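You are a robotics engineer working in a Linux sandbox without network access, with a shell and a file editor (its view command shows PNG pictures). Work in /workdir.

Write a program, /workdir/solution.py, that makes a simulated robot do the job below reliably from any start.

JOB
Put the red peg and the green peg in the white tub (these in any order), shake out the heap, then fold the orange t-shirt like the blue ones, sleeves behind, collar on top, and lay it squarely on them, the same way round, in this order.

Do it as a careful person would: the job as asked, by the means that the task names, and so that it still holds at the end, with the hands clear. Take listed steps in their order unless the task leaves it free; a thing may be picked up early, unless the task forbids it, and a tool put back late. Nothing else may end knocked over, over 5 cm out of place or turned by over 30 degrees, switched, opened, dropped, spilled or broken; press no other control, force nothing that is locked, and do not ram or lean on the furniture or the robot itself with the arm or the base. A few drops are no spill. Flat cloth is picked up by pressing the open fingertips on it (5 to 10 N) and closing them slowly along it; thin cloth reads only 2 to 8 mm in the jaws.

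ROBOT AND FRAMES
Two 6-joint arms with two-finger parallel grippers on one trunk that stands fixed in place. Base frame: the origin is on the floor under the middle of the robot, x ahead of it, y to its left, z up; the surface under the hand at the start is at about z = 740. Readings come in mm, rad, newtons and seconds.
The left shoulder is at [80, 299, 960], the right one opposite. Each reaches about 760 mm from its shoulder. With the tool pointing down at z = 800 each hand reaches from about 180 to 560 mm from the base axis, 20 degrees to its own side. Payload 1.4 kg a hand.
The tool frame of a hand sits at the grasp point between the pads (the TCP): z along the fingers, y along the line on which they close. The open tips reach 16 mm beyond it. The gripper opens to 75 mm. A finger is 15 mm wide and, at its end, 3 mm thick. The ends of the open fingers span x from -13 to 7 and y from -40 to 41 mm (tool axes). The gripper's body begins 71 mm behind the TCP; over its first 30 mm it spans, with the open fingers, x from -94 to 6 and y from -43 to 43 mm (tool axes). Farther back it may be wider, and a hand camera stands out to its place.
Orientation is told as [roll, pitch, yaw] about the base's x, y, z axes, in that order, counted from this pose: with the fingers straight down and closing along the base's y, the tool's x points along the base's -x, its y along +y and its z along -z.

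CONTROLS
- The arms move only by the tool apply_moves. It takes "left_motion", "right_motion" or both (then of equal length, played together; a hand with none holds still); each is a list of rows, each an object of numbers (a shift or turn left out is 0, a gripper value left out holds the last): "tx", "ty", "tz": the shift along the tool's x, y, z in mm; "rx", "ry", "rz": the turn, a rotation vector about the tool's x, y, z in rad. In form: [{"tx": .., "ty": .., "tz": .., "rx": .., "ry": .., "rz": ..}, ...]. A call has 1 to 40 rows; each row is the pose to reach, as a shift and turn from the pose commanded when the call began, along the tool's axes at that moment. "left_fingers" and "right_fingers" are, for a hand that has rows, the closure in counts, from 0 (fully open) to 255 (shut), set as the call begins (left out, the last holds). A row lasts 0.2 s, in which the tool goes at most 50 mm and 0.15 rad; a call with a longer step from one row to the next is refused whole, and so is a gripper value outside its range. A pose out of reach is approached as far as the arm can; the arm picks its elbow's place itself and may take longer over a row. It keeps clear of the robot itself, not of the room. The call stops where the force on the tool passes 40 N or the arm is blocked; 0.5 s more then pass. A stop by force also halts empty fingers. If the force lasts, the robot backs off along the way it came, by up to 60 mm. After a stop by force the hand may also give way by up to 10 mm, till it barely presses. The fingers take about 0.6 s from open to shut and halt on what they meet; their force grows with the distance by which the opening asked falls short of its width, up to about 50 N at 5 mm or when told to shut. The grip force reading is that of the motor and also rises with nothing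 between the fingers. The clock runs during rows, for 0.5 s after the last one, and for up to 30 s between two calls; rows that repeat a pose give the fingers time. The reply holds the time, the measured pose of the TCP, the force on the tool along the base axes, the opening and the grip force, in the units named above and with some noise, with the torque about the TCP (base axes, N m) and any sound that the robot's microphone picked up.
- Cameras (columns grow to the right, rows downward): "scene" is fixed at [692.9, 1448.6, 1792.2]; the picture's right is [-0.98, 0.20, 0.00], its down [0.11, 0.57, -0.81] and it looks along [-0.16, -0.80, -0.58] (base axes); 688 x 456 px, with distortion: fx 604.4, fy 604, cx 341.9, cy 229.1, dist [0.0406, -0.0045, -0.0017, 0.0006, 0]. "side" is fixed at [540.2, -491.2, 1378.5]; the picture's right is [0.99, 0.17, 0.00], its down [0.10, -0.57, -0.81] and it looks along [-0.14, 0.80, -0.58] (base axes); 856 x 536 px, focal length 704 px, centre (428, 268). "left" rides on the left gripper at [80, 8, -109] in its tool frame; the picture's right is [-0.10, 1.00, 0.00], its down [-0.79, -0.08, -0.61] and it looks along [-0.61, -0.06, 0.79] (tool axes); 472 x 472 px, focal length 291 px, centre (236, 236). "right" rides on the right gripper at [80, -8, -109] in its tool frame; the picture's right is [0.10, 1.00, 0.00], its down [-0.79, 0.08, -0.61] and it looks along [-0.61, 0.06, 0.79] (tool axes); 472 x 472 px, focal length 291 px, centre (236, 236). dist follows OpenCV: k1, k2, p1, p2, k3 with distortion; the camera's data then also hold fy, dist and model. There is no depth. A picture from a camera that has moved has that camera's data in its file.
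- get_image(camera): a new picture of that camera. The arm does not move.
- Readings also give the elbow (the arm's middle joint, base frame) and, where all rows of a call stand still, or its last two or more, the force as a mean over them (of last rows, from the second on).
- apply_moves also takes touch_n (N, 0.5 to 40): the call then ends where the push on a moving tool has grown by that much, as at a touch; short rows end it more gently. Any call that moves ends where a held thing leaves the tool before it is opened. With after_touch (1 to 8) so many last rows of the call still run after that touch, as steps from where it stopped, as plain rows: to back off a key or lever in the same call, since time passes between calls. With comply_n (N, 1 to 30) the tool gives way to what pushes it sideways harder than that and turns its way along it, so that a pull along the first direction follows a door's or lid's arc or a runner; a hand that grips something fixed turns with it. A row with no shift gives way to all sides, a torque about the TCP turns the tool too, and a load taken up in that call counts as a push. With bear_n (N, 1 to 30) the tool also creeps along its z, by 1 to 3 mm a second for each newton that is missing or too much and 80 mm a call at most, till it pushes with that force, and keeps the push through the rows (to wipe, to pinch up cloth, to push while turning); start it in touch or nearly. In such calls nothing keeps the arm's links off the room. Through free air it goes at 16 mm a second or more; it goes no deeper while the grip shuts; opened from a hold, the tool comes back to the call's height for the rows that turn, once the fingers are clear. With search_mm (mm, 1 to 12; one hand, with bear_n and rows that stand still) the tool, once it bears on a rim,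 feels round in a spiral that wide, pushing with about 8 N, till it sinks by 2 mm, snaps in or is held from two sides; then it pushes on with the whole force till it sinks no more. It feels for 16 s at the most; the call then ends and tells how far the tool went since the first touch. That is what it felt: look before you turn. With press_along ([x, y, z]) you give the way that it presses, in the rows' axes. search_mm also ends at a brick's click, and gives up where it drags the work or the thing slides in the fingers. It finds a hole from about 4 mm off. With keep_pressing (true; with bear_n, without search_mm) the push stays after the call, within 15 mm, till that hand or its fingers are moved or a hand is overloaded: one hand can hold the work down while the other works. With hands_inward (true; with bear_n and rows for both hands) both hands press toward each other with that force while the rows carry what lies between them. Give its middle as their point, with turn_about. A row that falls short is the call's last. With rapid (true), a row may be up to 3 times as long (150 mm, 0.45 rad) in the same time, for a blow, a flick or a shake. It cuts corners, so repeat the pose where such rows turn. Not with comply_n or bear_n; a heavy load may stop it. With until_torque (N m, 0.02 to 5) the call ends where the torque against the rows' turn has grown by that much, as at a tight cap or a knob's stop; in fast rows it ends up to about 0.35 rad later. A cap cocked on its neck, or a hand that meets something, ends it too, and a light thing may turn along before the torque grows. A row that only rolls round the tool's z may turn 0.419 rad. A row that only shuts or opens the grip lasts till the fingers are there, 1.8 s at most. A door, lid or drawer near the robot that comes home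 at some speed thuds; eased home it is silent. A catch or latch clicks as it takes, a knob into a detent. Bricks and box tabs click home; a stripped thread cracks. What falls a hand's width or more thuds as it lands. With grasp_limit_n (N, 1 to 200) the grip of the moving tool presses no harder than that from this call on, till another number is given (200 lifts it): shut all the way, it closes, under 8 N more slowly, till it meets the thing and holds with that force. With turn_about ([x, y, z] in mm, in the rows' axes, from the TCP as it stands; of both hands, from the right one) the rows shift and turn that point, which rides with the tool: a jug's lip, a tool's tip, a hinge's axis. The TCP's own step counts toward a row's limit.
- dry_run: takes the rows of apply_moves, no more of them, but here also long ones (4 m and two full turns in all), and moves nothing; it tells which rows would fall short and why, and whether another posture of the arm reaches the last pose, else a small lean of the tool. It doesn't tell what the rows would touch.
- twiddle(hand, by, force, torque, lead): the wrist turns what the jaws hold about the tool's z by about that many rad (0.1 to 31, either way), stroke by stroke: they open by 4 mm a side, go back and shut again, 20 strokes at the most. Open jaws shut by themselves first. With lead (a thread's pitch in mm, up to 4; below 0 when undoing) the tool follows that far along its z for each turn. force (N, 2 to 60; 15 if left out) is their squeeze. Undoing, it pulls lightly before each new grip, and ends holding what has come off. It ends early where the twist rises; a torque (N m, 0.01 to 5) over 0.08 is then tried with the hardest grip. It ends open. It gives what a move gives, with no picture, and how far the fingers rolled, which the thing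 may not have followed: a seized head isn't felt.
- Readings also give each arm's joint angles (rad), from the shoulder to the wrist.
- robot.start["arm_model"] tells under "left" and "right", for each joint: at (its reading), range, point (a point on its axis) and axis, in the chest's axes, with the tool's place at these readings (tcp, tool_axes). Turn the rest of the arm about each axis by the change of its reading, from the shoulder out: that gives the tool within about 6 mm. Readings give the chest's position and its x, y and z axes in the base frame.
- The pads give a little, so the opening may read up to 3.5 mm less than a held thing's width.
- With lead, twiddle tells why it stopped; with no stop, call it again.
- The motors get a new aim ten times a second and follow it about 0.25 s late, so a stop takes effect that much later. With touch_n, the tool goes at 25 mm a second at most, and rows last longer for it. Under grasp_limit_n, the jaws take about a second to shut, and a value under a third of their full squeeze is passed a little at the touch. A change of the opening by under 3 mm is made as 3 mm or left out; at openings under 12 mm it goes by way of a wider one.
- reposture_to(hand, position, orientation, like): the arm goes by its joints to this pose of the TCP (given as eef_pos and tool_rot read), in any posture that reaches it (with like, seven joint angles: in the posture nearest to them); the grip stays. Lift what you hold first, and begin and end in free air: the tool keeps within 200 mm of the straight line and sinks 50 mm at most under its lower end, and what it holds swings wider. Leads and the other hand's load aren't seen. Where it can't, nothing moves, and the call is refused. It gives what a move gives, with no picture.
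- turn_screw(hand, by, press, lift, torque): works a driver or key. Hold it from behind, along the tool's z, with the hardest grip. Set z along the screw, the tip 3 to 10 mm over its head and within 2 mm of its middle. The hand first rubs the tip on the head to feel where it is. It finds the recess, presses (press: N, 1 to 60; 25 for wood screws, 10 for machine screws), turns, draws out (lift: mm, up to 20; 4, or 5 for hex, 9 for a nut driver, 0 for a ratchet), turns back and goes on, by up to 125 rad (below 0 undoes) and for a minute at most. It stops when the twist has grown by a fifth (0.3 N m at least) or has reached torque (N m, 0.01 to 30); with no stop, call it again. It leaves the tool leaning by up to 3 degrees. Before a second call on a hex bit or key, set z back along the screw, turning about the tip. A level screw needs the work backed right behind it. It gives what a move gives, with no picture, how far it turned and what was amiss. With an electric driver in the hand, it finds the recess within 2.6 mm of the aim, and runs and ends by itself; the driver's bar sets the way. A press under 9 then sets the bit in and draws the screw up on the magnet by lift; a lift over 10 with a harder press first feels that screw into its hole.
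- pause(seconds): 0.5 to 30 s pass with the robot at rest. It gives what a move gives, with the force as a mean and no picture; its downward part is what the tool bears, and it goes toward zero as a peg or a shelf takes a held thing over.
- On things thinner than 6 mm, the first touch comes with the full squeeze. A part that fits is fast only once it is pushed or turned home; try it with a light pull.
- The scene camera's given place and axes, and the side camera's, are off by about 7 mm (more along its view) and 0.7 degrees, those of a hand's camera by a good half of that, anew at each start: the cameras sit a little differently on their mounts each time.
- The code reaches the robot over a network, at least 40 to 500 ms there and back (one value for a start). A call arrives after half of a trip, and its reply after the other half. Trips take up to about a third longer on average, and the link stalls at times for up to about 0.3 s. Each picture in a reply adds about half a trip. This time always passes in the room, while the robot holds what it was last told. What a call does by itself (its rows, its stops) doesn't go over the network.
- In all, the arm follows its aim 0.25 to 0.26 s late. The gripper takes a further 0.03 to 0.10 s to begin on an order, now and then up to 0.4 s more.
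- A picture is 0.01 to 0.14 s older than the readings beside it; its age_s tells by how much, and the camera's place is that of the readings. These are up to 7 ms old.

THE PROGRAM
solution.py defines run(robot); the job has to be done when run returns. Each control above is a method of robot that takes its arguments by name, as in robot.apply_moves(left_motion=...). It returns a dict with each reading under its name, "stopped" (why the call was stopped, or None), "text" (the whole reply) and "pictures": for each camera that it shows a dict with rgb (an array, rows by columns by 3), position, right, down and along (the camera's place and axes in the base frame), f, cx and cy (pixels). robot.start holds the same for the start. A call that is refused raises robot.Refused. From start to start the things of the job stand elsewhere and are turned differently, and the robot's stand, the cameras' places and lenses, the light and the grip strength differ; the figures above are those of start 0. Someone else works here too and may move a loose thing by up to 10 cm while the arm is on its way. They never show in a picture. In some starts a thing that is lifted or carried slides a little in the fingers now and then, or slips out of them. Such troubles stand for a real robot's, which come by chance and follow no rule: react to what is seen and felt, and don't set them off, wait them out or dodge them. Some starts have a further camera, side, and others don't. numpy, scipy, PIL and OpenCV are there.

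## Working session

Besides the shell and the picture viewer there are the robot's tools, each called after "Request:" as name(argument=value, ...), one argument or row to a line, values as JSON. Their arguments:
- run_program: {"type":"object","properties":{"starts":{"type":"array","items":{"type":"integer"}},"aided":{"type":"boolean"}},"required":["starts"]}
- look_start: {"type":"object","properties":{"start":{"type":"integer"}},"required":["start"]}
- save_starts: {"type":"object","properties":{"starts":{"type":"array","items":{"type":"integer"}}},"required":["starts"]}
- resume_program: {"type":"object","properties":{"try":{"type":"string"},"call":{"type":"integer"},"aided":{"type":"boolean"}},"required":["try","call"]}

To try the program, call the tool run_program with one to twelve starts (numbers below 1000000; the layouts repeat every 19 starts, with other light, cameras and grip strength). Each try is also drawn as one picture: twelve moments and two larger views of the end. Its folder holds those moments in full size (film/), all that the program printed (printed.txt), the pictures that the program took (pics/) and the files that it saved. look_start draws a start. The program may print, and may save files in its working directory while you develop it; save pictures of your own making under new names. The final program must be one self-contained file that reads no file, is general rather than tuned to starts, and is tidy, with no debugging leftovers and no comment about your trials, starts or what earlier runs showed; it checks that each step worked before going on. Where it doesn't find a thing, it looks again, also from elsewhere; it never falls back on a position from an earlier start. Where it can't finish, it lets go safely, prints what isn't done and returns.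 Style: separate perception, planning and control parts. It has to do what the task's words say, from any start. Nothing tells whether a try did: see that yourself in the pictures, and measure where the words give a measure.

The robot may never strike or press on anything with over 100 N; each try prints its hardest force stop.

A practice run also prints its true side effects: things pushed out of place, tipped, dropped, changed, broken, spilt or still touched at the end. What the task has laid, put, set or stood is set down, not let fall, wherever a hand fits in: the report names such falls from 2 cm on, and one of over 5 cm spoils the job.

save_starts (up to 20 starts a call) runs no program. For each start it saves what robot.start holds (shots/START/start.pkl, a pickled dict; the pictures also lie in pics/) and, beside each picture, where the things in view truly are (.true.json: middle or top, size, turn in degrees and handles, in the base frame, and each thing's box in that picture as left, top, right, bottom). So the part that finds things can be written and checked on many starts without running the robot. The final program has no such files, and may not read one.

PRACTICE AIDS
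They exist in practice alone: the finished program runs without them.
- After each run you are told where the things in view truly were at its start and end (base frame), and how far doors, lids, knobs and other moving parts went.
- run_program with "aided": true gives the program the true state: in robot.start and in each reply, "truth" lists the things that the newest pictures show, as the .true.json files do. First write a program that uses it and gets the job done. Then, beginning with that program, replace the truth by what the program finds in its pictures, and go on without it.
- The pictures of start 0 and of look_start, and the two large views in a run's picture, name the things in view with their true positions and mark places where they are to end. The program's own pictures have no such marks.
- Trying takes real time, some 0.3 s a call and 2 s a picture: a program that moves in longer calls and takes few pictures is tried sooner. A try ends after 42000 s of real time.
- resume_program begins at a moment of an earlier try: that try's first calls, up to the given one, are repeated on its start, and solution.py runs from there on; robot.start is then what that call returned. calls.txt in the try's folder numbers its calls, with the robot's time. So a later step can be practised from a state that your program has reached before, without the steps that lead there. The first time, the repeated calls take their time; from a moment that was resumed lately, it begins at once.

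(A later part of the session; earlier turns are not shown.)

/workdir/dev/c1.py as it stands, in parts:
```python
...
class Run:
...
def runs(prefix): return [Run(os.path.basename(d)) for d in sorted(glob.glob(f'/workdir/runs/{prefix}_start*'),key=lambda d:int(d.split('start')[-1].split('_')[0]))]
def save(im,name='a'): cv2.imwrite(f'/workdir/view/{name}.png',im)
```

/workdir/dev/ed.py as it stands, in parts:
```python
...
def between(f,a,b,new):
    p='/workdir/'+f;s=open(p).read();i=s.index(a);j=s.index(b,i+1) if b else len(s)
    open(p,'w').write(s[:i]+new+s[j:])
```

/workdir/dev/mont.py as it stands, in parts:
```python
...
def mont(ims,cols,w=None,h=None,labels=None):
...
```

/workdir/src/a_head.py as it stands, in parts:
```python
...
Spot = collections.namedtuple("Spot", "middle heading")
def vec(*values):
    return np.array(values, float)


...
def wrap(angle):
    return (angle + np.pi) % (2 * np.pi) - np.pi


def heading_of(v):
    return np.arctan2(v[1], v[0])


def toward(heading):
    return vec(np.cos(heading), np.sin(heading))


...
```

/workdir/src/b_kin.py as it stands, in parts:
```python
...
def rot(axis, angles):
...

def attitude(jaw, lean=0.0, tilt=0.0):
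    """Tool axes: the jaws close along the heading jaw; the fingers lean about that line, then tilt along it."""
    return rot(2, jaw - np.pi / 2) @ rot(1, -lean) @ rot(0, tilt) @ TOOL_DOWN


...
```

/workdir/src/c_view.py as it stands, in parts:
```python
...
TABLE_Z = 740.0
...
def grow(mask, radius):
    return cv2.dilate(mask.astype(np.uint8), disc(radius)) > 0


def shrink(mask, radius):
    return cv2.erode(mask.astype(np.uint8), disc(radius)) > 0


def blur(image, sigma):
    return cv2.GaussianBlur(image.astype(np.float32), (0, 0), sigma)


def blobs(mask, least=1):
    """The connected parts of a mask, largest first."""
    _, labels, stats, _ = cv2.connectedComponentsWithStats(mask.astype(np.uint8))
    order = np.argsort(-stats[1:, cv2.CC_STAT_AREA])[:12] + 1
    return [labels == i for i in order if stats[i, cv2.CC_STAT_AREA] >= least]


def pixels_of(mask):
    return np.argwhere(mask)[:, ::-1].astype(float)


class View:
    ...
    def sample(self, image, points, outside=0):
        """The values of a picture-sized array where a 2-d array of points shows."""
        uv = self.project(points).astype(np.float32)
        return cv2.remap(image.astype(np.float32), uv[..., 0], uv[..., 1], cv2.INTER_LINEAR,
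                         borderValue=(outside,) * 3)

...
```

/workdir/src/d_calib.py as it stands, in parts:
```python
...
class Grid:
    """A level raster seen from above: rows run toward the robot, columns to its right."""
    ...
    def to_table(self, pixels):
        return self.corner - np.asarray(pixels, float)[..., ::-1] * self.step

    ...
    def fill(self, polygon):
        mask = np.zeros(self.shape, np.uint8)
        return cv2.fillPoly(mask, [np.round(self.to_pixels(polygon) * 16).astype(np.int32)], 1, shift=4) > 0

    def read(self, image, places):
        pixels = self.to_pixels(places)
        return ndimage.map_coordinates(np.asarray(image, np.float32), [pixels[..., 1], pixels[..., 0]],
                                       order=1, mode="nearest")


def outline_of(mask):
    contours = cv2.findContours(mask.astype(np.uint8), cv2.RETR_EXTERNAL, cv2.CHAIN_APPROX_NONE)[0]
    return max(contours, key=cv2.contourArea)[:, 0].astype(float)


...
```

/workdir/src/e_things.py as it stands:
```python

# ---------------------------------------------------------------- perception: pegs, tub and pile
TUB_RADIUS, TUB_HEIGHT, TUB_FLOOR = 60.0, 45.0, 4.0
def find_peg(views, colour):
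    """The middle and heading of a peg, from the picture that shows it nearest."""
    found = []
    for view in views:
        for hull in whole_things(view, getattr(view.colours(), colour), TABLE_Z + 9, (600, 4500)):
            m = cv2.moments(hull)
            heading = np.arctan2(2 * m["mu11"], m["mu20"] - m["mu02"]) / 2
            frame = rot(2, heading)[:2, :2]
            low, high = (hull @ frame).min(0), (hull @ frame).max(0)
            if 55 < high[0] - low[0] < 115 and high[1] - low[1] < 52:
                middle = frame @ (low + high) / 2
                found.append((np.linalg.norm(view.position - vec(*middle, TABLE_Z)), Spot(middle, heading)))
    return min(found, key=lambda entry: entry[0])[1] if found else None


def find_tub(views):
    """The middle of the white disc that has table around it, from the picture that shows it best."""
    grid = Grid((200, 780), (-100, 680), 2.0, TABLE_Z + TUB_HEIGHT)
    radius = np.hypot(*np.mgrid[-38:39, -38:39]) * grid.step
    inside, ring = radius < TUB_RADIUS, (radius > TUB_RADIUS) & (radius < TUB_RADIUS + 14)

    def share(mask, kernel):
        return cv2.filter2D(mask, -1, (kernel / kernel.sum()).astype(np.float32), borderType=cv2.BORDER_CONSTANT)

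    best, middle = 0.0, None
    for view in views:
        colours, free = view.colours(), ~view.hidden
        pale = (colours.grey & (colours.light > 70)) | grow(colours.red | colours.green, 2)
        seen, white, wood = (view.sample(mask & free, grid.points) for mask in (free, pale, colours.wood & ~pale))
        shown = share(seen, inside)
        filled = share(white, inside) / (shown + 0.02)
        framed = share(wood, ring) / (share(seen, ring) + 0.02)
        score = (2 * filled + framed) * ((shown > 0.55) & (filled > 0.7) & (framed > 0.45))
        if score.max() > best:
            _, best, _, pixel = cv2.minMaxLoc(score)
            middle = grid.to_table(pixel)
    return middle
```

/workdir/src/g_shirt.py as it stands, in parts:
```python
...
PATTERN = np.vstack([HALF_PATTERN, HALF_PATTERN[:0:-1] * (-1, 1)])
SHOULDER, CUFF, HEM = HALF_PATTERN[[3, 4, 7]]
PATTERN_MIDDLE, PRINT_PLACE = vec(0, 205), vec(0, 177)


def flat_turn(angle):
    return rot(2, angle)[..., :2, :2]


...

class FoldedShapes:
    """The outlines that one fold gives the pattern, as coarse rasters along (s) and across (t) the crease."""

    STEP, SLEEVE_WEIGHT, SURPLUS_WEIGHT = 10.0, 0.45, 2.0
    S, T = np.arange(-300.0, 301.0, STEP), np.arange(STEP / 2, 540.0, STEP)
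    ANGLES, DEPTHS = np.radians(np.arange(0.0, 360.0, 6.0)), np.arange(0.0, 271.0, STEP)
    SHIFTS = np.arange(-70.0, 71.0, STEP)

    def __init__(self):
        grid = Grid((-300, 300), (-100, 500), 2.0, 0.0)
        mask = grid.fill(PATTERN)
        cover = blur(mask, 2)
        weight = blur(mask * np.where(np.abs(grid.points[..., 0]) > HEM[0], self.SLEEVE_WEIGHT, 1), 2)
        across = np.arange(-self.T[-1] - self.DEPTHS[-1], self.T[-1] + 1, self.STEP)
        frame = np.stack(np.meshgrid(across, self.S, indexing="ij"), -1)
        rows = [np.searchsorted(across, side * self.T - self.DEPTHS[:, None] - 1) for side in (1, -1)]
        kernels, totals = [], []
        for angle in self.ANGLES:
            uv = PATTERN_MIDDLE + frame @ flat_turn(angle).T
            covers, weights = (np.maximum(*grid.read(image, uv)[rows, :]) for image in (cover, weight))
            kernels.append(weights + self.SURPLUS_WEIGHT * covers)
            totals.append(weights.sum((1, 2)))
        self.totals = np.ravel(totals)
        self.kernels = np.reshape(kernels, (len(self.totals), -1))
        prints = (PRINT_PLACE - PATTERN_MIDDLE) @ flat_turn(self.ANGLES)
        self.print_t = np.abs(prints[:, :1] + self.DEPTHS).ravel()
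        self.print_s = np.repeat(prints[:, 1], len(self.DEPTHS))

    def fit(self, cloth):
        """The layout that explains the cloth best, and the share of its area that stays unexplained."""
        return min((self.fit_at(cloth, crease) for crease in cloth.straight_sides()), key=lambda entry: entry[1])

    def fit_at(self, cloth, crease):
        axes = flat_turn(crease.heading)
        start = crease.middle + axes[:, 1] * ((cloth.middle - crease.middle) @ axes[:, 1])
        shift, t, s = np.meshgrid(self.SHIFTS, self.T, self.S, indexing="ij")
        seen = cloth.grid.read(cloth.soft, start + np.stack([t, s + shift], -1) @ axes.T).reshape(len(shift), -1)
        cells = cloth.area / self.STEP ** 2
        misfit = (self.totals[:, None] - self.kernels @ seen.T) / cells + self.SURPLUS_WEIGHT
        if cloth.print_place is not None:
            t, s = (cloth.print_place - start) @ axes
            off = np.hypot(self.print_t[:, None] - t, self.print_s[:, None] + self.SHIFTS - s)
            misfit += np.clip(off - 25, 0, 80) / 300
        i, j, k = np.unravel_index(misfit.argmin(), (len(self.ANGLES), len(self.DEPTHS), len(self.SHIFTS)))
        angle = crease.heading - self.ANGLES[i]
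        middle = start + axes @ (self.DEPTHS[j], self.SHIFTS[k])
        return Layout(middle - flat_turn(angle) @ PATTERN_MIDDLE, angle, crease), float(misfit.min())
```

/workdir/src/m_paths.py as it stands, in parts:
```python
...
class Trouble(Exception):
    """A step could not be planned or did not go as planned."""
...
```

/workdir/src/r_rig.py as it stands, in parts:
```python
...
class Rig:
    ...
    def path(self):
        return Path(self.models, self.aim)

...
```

View /workdir/view/a.png

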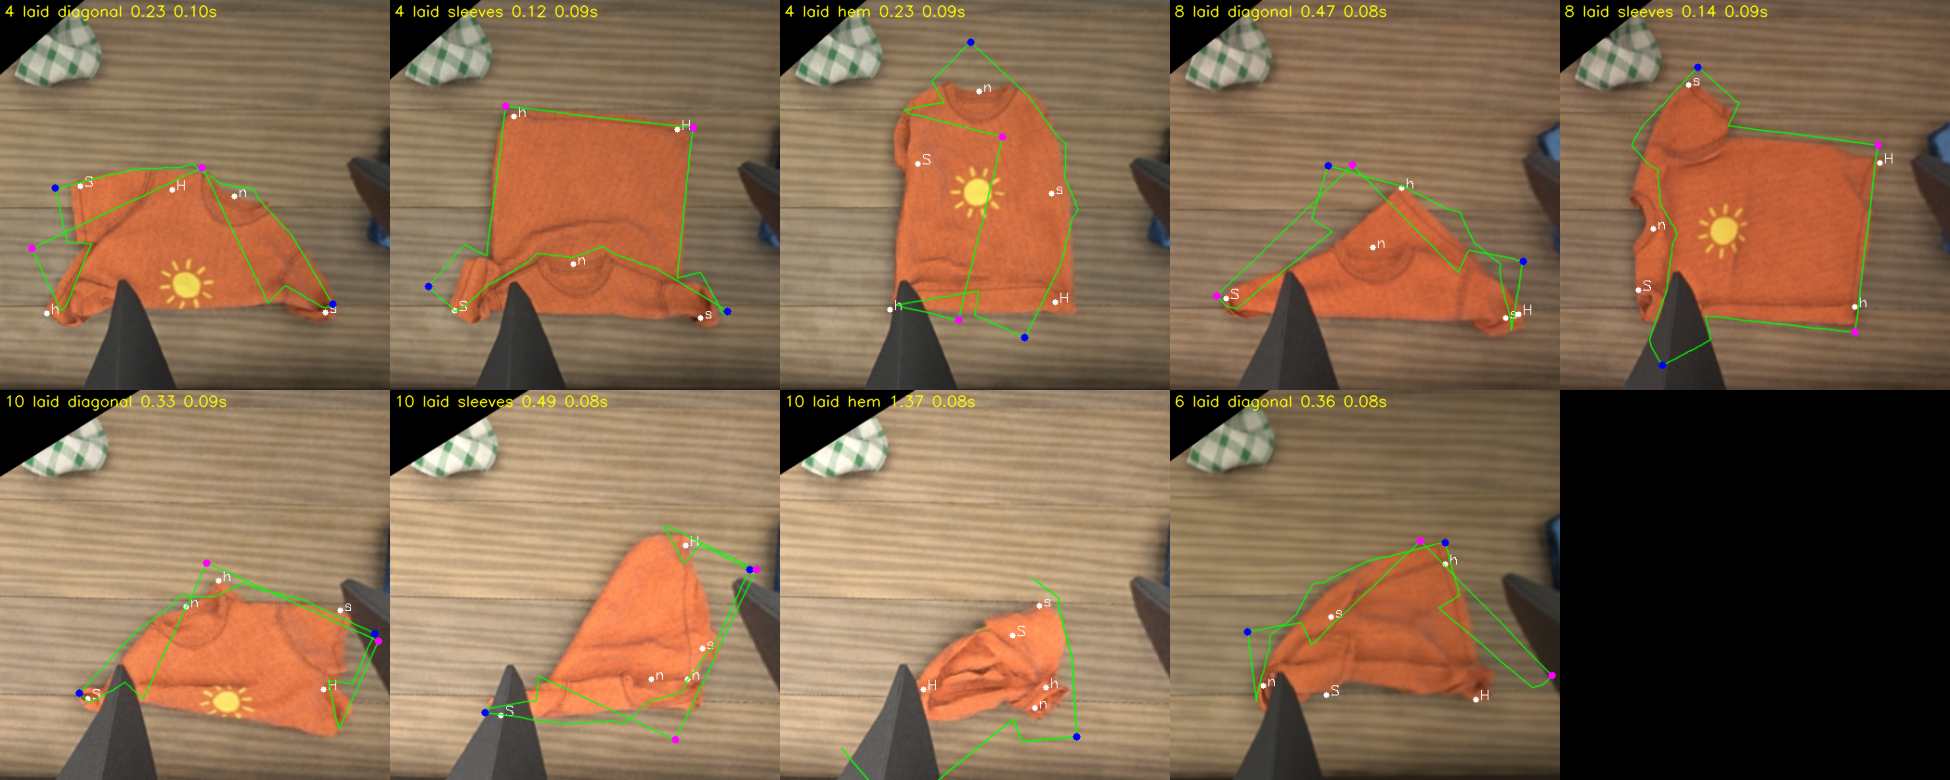

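```bash
cd /workdir; cat > src/f_cloth.py <<'E'


# ---------------------------------------------------------------- perception: outlines of garments
PILE_Z = TABLE_Z + 42


class Frame:
    """Axes on the table: u across a garment, v from its collar toward its other end."""

    def __init__(self, origin, angle):
        self.origin, self.angle, self.axes = origin, angle, flat_turn(angle)

    def place(self, uv):
        return self.origin + np.asarray(uv, float) @ self.axes.T

    def local(self, places):
        return (places - self.origin) @ self.axes


class Cloth:
    """A garment from above. A place counts as covered where no picture shows anything else there."""

    def __init__(self, views, blue=False, z=TABLE_Z + 5):
        self.grid = grid = Grid((120, 900), (-640, 500), 2.0, z)
        shown, bare, printed = np.zeros((3, *grid.shape), bool)
        for view in views:
            colours = view.colours()
            fabric = colours.blue if blue else colours.orange | colours.yellow
            layers = np.dstack([fabric, ~fabric & (colours.light > 25), colours.yellow]) & ~view.hidden[..., None]
            layers = view.sample(layers, grid.points) > 0.5
            shown, bare, printed = shown | layers[..., 0], bare | layers[..., 1], printed | layers[..., 2]
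        parts = blobs(shrink(grow(shrink(shown & ~bare, 1), 3), 2), 1000)
        if not parts:
            raise Trouble("the blue pile is not in view" if blue else "the orange t-shirt is not in view")
        self.outline = grid.to_table(outline_of(parts[0]))
        self.mask = grid.fill(self.outline)
        self.soft = blur(self.mask, 2)
        self.area = self.mask.sum() * grid.step ** 2
        self.places = grid.to_table(pixels_of(self.mask))
        self.middle = self.places.mean(0)
        self.outline_seen = float(grid.read(grow(bare, 3), self.outline).mean())
        printed &= self.mask
        self.print_place = grid.to_table(pixels_of(printed).mean(0)) if printed.sum() > 60 else None

    def covers(self, places):
        return self.grid.read(self.mask, places) > 0.5

    def tip_at(self, place):
        """A place on the outline, with the heading in which the cloth sticks out there."""
        return Spot(place, heading_of(place - self.places[np.linalg.norm(self.places - place, axis=1) < 45].mean(0)))

    def farthest_from(self, place):
        return self.tip_at(self.outline[np.linalg.norm(self.outline - place, axis=1).argmax()])

    def corners(self):
        """The outline's corners, each with the share of its surroundings that is cloth; the sharpest first."""
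        shares = self.grid.read((blur(self.mask, 5) + blur(self.mask, 12)) / 2, self.outline)
        found = []
        while shares.min() < 0.43:
            place = self.outline[shares.argmin()]
            found.append((self.tip_at(place), float(shares.min())))
            shares[np.linalg.norm(self.outline - place, axis=1) < 50] = 1
        return found

    def near_side(self):
        """The straight line that fits the side toward the robot: a place on it and the heading into the cloth."""
        headings = np.radians(np.arange(-30.0, 31.0, 2.0))
        ways = np.stack([np.cos(headings), np.sin(headings)])
        levels = np.percentile(self.places[::7] @ ways, 2.5, axis=0) - 5
        best = (self.middle @ ways - levels).argmin()
        return Spot(ways[:, best] * levels[best], headings[best])


class Box(Frame):
    """The rectangle along the sides of a folded garment, with its origin in the middle."""

    def __init__(self, cloth, collar_heading):
        angles = collar_heading + np.pi / 2 + np.radians(np.arange(-30.0, 30.1, 0.5))
        turned = cloth.outline @ flat_turn(angles)
        low, high = np.percentile(turned, [8, 92], axis=1)
        inside = np.minimum(np.abs(turned - low[:, None]), np.abs(turned - high[:, None])).min(-1)
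        best = np.minimum(inside, 12).mean(1).argmin()
        super().__init__(flat_turn(angles[best]) @ (low[best] + high[best]) / 2, angles[best])
        self.size = high[best] - low[best]
        self.collar_heading = self.angle - np.pi / 2
        self.overhang = float((np.abs(self.local(cloth.outline)) - self.size / 2).max())
        self.filled = cloth.area / self.size.prod()


def find_pile(views):
    """The pile's top. Its collar end is the one that the neckline and the sloping shoulders leave emptier."""
    try:
        cloth = Cloth(views, blue=True, z=PILE_Z - 6)
    except Trouble:
        return None
    _, (width, length), degrees = cv2.minAreaRect(cloth.outline.astype(np.float32))
    box = Box(cloth, np.radians(degrees + 90 * (length > width)))
    if cloth.outline_seen < 0.85 or box.size.min() < 140 or box.size.max() > 290:
        return None
    v = box.local(cloth.places)[:, 1]
    return box if (v < v.min() + 16).sum() < (v > v.max() - 16).sum() else Box(cloth, box.collar_heading + np.pi)
E
cat > /tmp/p.py <<'E'
import sys;sys.path.insert(0,'dev');from ed import *
between('src/g_shirt.py','def flat_turn','class FoldedShapes','''PATTERN_GRID = Grid((-400, 400), (-200, 600), 2.0, 0.0)
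PATTERN_MASK = PATTERN_GRID.fill(PATTERN)
PATTERN_DEPTH = 2 * (ndimage.distance_transform_edt(PATTERN_MASK) - ndimage.distance_transform_edt(~PATTERN_MASK))
PATTERN_POINTS = PATTERN_GRID.to_table(pixels_of(PATTERN_MASK[::5, ::5]) * 5)
PATTERN_RIM = PATTERN_GRID.to_table(outline_of(PATTERN_MASK))


class Layout(Frame):
    """The pattern on the table, folded once: what would lie before the crease is turned over it."""

    def __init__(self, origin, angle, crease, misfit):
        super().__init__(origin, angle)
        self.crease, self.misfit = crease, misfit

    def beyond(self, place):
        return (place - self.crease.middle) @ toward(self.crease.heading)

    def part_at(self, place):
        """The point of the pattern's rim that lies at a place on the outline, and whether it lies there alone."""
        layers = self.local(np.array([place, place - 2 * self.beyond(place) * toward(self.crease.heading)]))
        depths = PATTERN_GRID.read(PATTERN_DEPTH, layers)
        uv = layers[depths.argmax()]
        alone = depths.max() < 45 and (depths.min() < -25 or self.beyond(place) < 40)
        return PATTERN_RIM[np.linalg.norm(PATTERN_RIM - uv, axis=1).argmin()], alone

    def front_up(self, cloth):
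        """Whether the front of the part that is not turned over looks up."""
        return (cloth.print_place is not None) == (self.beyond(self.place(PRINT_PLACE)) > 0)


def align(cloth, frame, folded_side=0):
    """The frame in which the flat pattern follows the outline best, leaving out a side that is folded in."""
    outline = cloth.outline[::3]
    outline = outline[folded_side * frame.local(outline)[:, 0] < 65]

    def misses(change):
        return PATTERN_GRID.read(PATTERN_DEPTH, moved(change).local(outline))

    def moved(change):
        angle = frame.angle + change[2] / 200
        return Frame(frame.place(PATTERN_MIDDLE) + change[:2] - flat_turn(angle) @ PATTERN_MIDDLE, angle)

    change = np.zeros(3)
    for scale in np.linspace(25, 5, 20):
        miss = misses(change)
        trust = 1 / np.sqrt(1 + (miss / scale) ** 2)
        slopes = np.stack([misses(change + step) - misses(change - step) for step in 2 * np.eye(3)], 1) / 4
        change -= np.linalg.lstsq(slopes * trust[:, None], miss * trust, rcond=None)[0]
    return moved(change)


def lies_flat(cloth, frame):
    """Whether the whole body shows, with both sleeves beside it and nothing else."""
    rim = np.vstack([np.linspace(a, b, 12) for a, b in itertools.pairwise(
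        [(0, 36), (115, 62), (128, 190), (128, HEM[1] - 35), (0, HEM[1] - 28)])])
    u, v = frame.local(cloth.places).T
    cell = cloth.grid.step ** 2
    for side in (1, -1):
        sleeve = ((side * u > HEM[0] + 8) & (v < 240)).sum() * cell
        if sleeve < 2500 or cloth.covers(frame.place(rim * (side, 1))).mean() < 0.93:
            return False
    return ((v < -15) | (v > HEM[1] + 15) | ((np.abs(u) > HEM[0] + 15) & (v > 260))).sum() * cell < 2000


''')
sub('src/g_shirt.py','vec(0, 177)\n\n\n','vec(0, 177)\n')
between('src/g_shirt.py','class FoldedShapes',None,'''class FoldedShapes:
    """The outlines that one fold gives the pattern, as coarse rasters along (s) and across (t) the crease."""

    STEP, SLEEVE_WEIGHT, SURPLUS_WEIGHT = 10.0, 0.3, 2.0
    S, T = np.arange(-300.0, 301.0, STEP), np.arange(STEP / 2, 540.0, STEP)
    ANGLES, DEPTHS = np.radians(np.arange(0.0, 360.0, 6.0)), np.arange(0.0, 271.0, STEP)
    SHIFTS = np.arange(-70.0, 71.0, STEP)

    def __init__(self):
        sleeves = np.abs(PATTERN_GRID.points[..., 0]) > HEM[0]
        images = blur(PATTERN_MASK, 2), blur((PATTERN_DEPTH > 8) * np.where(sleeves, self.SLEEVE_WEIGHT, 1), 2)
        across = np.arange(-self.T[-1] - self.DEPTHS[-1], self.T[-1] + 1, self.STEP)
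        raster = np.stack(np.meshgrid(across, self.S, indexing="ij"), -1)
        rows = [np.searchsorted(across, side * self.T - self.DEPTHS[:, None] - 1) for side in (1, -1)]
        kernels, totals = [], []
        for angle in self.ANGLES:
            uv = PATTERN_MIDDLE + raster @ flat_turn(angle).T
            covers, weights = (np.maximum(*PATTERN_GRID.read(image, uv)[rows, :]) for image in images)
            kernels.append(weights + self.SURPLUS_WEIGHT * covers)
            totals.append(weights.sum((1, 2)))
        self.totals = np.ravel(totals)
        self.kernels = np.reshape(kernels, (len(self.totals), -1))
        prints = (PRINT_PLACE - PATTERN_MIDDLE) @ flat_turn(self.ANGLES)
        self.print_t = np.abs(prints[:, :1] + self.DEPTHS).ravel()
        self.print_s = np.repeat(prints[:, 1], len(self.DEPTHS))

    def fit(self, cloth):
        """The layout that explains the cloth best; its misfit is the share of the area that stays unexplained."""
        crease = cloth.near_side()
        axes = flat_turn(crease.heading)
        start = crease.middle + axes[:, 1] * ((cloth.middle - crease.middle) @ axes[:, 1])
        shift, t, s = np.meshgrid(self.SHIFTS, self.T, self.S, indexing="ij")
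        seen = cloth.grid.read(cloth.soft, start + np.stack([t, s + shift], -1) @ axes.T).reshape(len(shift), -1)
        misfit = (self.totals[:, None] - self.kernels @ seen.T) * self.STEP ** 2 / cloth.area + self.SURPLUS_WEIGHT
        if cloth.print_place is not None:
            t, s = (cloth.print_place - start) @ axes
            off = np.hypot(self.print_t[:, None] - t, self.print_s[:, None] + self.SHIFTS - s)
            misfit += np.clip(off - 25, 0, 80) / 300
        i, j, k = np.unravel_index(misfit.argmin(), (len(self.ANGLES), len(self.DEPTHS), len(self.SHIFTS)))
        angle = crease.heading - self.ANGLES[i]
        middle = start + axes @ (self.DEPTHS[j], self.SHIFTS[k])
        return Layout(middle - flat_turn(angle) @ PATTERN_MIDDLE, angle, crease, float(misfit.min()))
''')
sub('src/b_kin.py','def attitude(','''def flat_turn(angles):
    return rot(2, angles)[..., :2, :2]


def attitude(''')
sub('src/e_things.py','rot(2, heading)[:2, :2]','flat_turn(heading)','pegs, tub and pile','pegs and tub')
between('src/e_things.py','        pale = (colours.grey','        if score.max()','''        pegs = grow(colours.red | colours.green, 2)
        pale = colours.grey & (colours.light > 70) & ~pegs
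        layers = (free, pale, pegs, colours.wood & ~pale)
        seen, white, pegged, wood = (view.sample(mask & free, grid.points) for mask in layers)
        shown = share(seen, inside)
        plain, filled = (share(mask, inside) / (shown + 0.02) for mask in (white, white + pegged))
        framed = share(wood, ring) / (share(seen, ring) + 0.02)
        score = (plain + filled + framed + 0.2 * shown) * ((shown > 0.55) & (plain > 0.5) & (filled > 0.8) & (framed > 0.6))
''')
E
python3 /tmp/p.py
cat > dev/t22.py <<'E'
exec(open('/workdir/dev/c1.py').read())
for r in runs('007')+[Run('005_start2'),Run('005_start4'),Run('006_start8')]:
    o=[];tub=None
    for p in r.pics:
        for t in p['truth'] or []:
            if t['name']=='white tub': tub=vec(*t['centre'][:2])
        if p['cam']=='left' and p['tag'] in (None,'heap') and p['call']>2 and tub is not None and p['call']<66:
            f=find_tub([r.view(p)]); o.append('-' if f is None else '%d'%np.linalg.norm(f-tub))
    B=[find_pile([r.view(p)]) for p in r.pics if p['cam']=='right' and p['tag'] in (None,'heap')]
    print(r.name,' '.join(o),'|',[(*b.origin.round().astype(int),*b.size.round().astype(int),round(np.degrees(wrap(b.collar_heading)))) for b in B if b])
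E
python3 dev/t22.py
```

```text
007_start0 2 - 3 - - - 2 2 6 - 6 4 4 2 6 - 6 2 4 2 | []
007_start1 3 - - - - - - - 2 - - 2 - 1 - 1 2 1 - | []
007_start2 4 - 5 - - - - - 3 - 2 - 2 - 2 - 2 - | []
007_start3 8 - 5 - - - 3 3 3 - 3 1 2 4 2 - - 4 2 3 2 | []
007_start4 5 - 2 - - - 2 2 2 - 2 2 2 2 2 - 2 2 4 2 | []
007_start5 - - - - - - 4 4 2 - 4 2 4 3 4 - 6 5 4 4 | []
007_start6 11 - 14 - - - 6 6 1 - 4 3 2 5 1 - 2 9 2 6 | []
007_start7 - - - - - - - - - - - - - 262 - 262 - 261 - 262 - 261 - | []
007_start8 2 - - - - - 0 0 4 - 4 2 3 1 3 - 4 1 3 1 | []
007_start9 4 - 5 - - - 2 2 2 - 9 2 3 2 3 - - - - 4 3 | [(471, -356, 174, 208, 8), (471, -355, 174, 207, 7)]
007_start10 10 - - - - - 9 9 5 - 5 7 7 9 5 - 5 10 7 8 | []
007_start11 3 6 2 - - - 2 2 3 - 3 5 2 2 2 - 2 2 2 1 | []
005_start2 4 - 5 - - - - - - 3 - - - 3 - - - 3 - - 3 | [(452, -402, 173, 206, 31)]
005_start4 3 - 2 - - - 2 2 2 2 1 - 2 2 4 - 4 4 2 - 2 2 2 - 4 | [(454, -376, 176, 206, -13)]
006_start8 2 - - - - - 2 2 2 4 2 - 4 2 2 - 2 4 2 - 4 4 2 - 2 | [(471, -375, 174, 206, 10)]
```

```bash
cd /workdir; cat > dev/t23.py <<'E'
exec(open('/workdir/dev/c1.py').read())
ims=[]
for r in runs('007')[1::2]:
    P=[p for p in r.pics if p['cam']=='left' and p['tag'] is None and p['call']>20]
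    p=[p for p in P if find_tub([r.view(p)]) is not None][-1]
    v=r.view(p);c=v.colours();m=np.zeros_like(v.rgb);m[c.grey&(c.light>70)]=255;m[c.green]=(0,255,0);m[c.red]=(0,0,255)
    ims.append(np.vstack([v.rgb[:260,:,::-1],m[:260]]))
save(mont(ims,3,472,520))
E
python3 dev/t23.py
```

```text
(no output)
```

View /workdir/view/a.png

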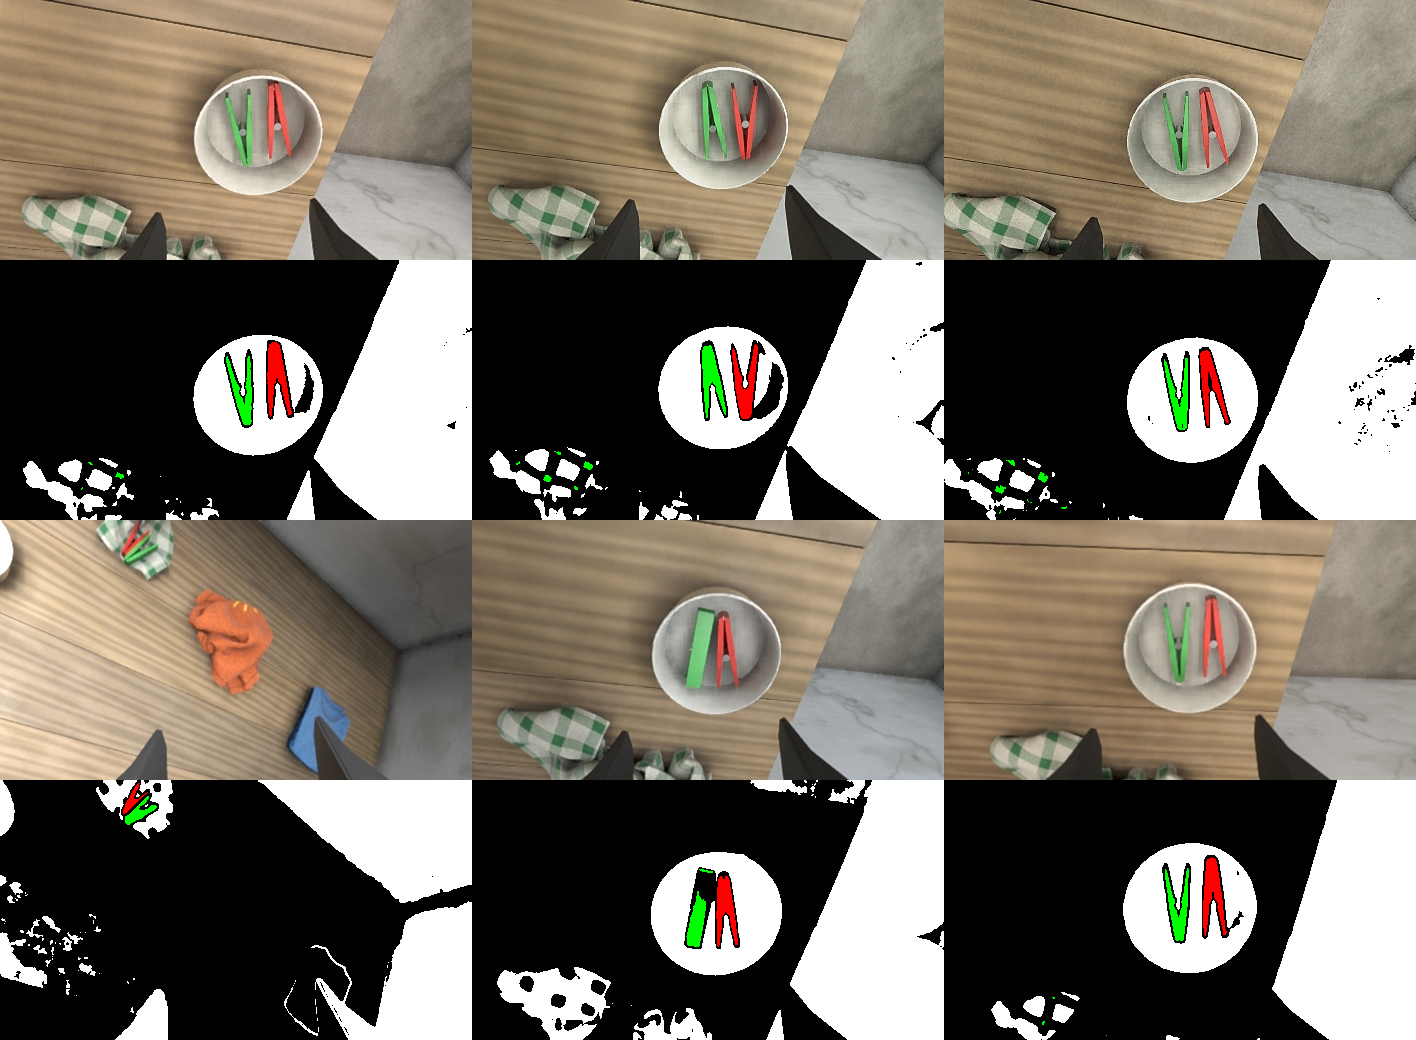

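```bash
cd /workdir; cat > /tmp/p.py <<'E'
import sys;sys.path.insert(0,'dev');from ed import *
between('src/e_things.py','def find_tub',None,'''def find_tub(views):
    """The middle of the plain white disc that has table around it, from the picture that shows it best."""
    grid = Grid((200, 780), (-100, 680), 2.0, TABLE_Z + TUB_HEIGHT)
    radius = np.hypot(*np.mgrid[-38:39, -38:39]) * grid.step
    inside, ring = radius < TUB_RADIUS, (radius > TUB_RADIUS) & (radius < TUB_RADIUS + 14)

    def share(mask, kernel):
        return cv2.filter2D(mask, -1, (kernel / kernel.sum()).astype(np.float32), borderType=cv2.BORDER_CONSTANT)

    best, middle = 0.0, None
    for view in views:
        colours, free = view.colours(), ~view.hidden
        pegs = grow(colours.red | colours.green, 3)
        pale = colours.grey & (colours.light > 70) & ~pegs
        tint = np.clip(colours.rg, -0.3, 0.06) * ~pegs
        patterned = (np.abs(tint - blur(tint, 3) / (blur(~pegs, 3) + 1e-6)) > 0.03) & ~pegs
        layers = (free, pale, pegs, colours.wood & ~pale, patterned)
        seen, *inner, wood, pattern = (view.sample(mask & free, grid.points) for mask in layers)
        shown = share(seen, inside)
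        white, pegged, pattern = (share(mask, inside) / (shown + 0.02) for mask in (*inner, pattern))
        framed = share(wood, ring) / (share(seen, ring) + 0.02)
        likely = (shown > 0.7) & (white > 0.45) & (white + pegged > 0.75) & (pattern < 0.11) & (framed > 0.5)
        score = (2 * (white + pegged) + framed) * likely
        if score.max() > best:
            _, best, _, pixel = cv2.minMaxLoc(score)
            middle = grid.to_table(pixel)
            DBG.append(pattern[pixel[::-1]])
    return middle
''')
sub('src/f_cloth.py','''        super().__init__(flat_turn''','''        low[best, 1] = np.percentile(turned[best, :, 1], 1.5)
        super().__init__(flat_turn''')
E
python3 /tmp/p.py; sed -i 's/^for r in runs/DBG=[]\nfor r in runs/; s/'"'"'%d'"'"'%np.linalg.norm(f-tub)/"%d:%d"%(np.linalg.norm(f-tub),100*DBG[-1])/' dev/t22.py; sed -i 's/pattern < 0.11/pattern < 0.91/' src/e_things.py; python3 dev/t22.py;  sed -i 's/pattern < 0.91/pattern < 0.11/; /DBG/d' src/e_things.py
cat > /tmp/t.py <<'E'
exec(open('/workdir/dev/c1.py').read())
for r in runs('007')[1::2]:
    P=[p for p in r.pics if p['cam']=='left' and p['tag'] is None and p['call']>20]
    v=r.view(P[-1]);c=v.colours();m=(c.rg<-0.2)&(c.gb>0.1)&~v.hidden
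    print([(b.sum(),*np.round([np.median(c.rg[b]),*np.percentile(c.gb[b],[15,50,90])],2)) for b in blobs(m,20)[:3]])
E
python3 /tmp/t.py
```

```text
007_start0 2:0 - 6:0 - - 223:25 1:0 1:0 6:0 - 6:0 1:0 4:0 2:0 6:0 - 6:2 4:1 4:0 2:2 | []
007_start1 12:0 - 219:0 - - - - - 2:0 - - 2:0 - 1:0 - 1:0 - 1:1 - | []
007_start2 10:0 - - - - - - - 3:0 - 2:0 - 2:0 - 2:0 - 3:0 - | []
007_start3 8:0 - 15:0 - - - 4:0 4:0 3:0 - 3:0 4:0 2:0 7:0 2:0 - - 4:0 6:0 3:0 6:0 | []
007_start4 5:0 - 2:0 - - - 12:0 12:0 2:0 - 2:0 9:0 2:0 10:0 2:0 - 2:0 8:0 4:0 6:0 | []
007_start5 - - - - - - 14:0 14:0 2:0 - 4:0 6:0 4:0 15:0 4:0 - 6:1 19:1 4:0 - | []
007_start6 11:0 - 242:0 - - - 6:0 6:0 1:0 - 4:0 3:0 2:0 5:0 1:0 - 2:0 10:0 2:0 6:0 | []
007_start7 - - 233:23 - - 262:22 267:25 267:25 - 265:25 - - - 262:17 255:19 262:19 255:19 262:20 - 262:18 254:19 262:20 - | []
007_start8 2:0 - - - - - 6:0 6:0 4:0 - 4:0 12:0 3:0 11:0 3:0 - 4:0 9:0 3:0 7:0 | []
007_start9 4:0 - 3:0 - - - 2:0 2:0 2:0 - 9:0 2:0 3:0 2:0 3:0 - - - - 4:0 3:9 | [(474, -356, 174, 213, 8), (474, -355, 174, 213, 7)]
007_start10 - - - - - - 13:0 13:0 5:0 - 5:0 14:0 7:0 14:0 5:0 - 5:1 10:3 7:0 8:4 | []
007_start11 3:0 16:0 2:0 - - - 2:0 2:0 3:0 - 3:0 5:0 2:0 2:0 2:0 - 2:0 2:0 2:0 1:1 | []
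005_start2 8:0 - - - - - - - - 3:0 - - - 3:0 - - - 3:0 - - 3:0 | [(454, -401, 173, 210, 31)]
005_start4 3:0 - 2:0 - - - 12:0 12:0 12:0 2:0 10:0 - 15:0 2:0 - - - 4:0 14:0 - 14:0 2:0 14:0 - - | [(456, -376, 176, 212, -13)]
006_start8 2:0 - - - - - 8:0 8:0 8:0 4:0 16:0 - - 2:0 - - 14:0 4:0 12:0 - - 4:0 16:0 - - | [(474, -374, 174, 212, 10)]
[(910, -0.49, 0.39, 0.52, 0.62), (106, -0.44, 0.31, 0.4, 0.44), (106, -0.42, 0.29, 0.38, 0.41)]
[(1050, -0.55, 0.38, 0.55, 0.63), (131, -0.47, 0.28, 0.39, 0.43), (128, -0.48, 0.29, 0.41, 0.44)]
[(982, -0.5, 0.37, 0.52, 0.65), (142, -0.49, 0.3, 0.41, 0.44), (137, -0.48, 0.31, 0.42, 0.46)]
[(1200, -0.6, 0.37, 0.61, 0.69), (158, -0.47, 0.25, 0.34, 0.37), (155, -0.42, 0.3, 0.38, 0.4)]
[(1468, -0.47, 0.34, 0.41, 0.51), (131, -0.45, 0.22, 0.32, 0.37), (128, -0.42, 0.23, 0.31, 0.36)]
[(973, -0.49, 0.38, 0.53, 0.65), (100, -0.41, 0.29, 0.38, 0.42), (87, -0.37, 0.3, 0.36, 0.4)]
```

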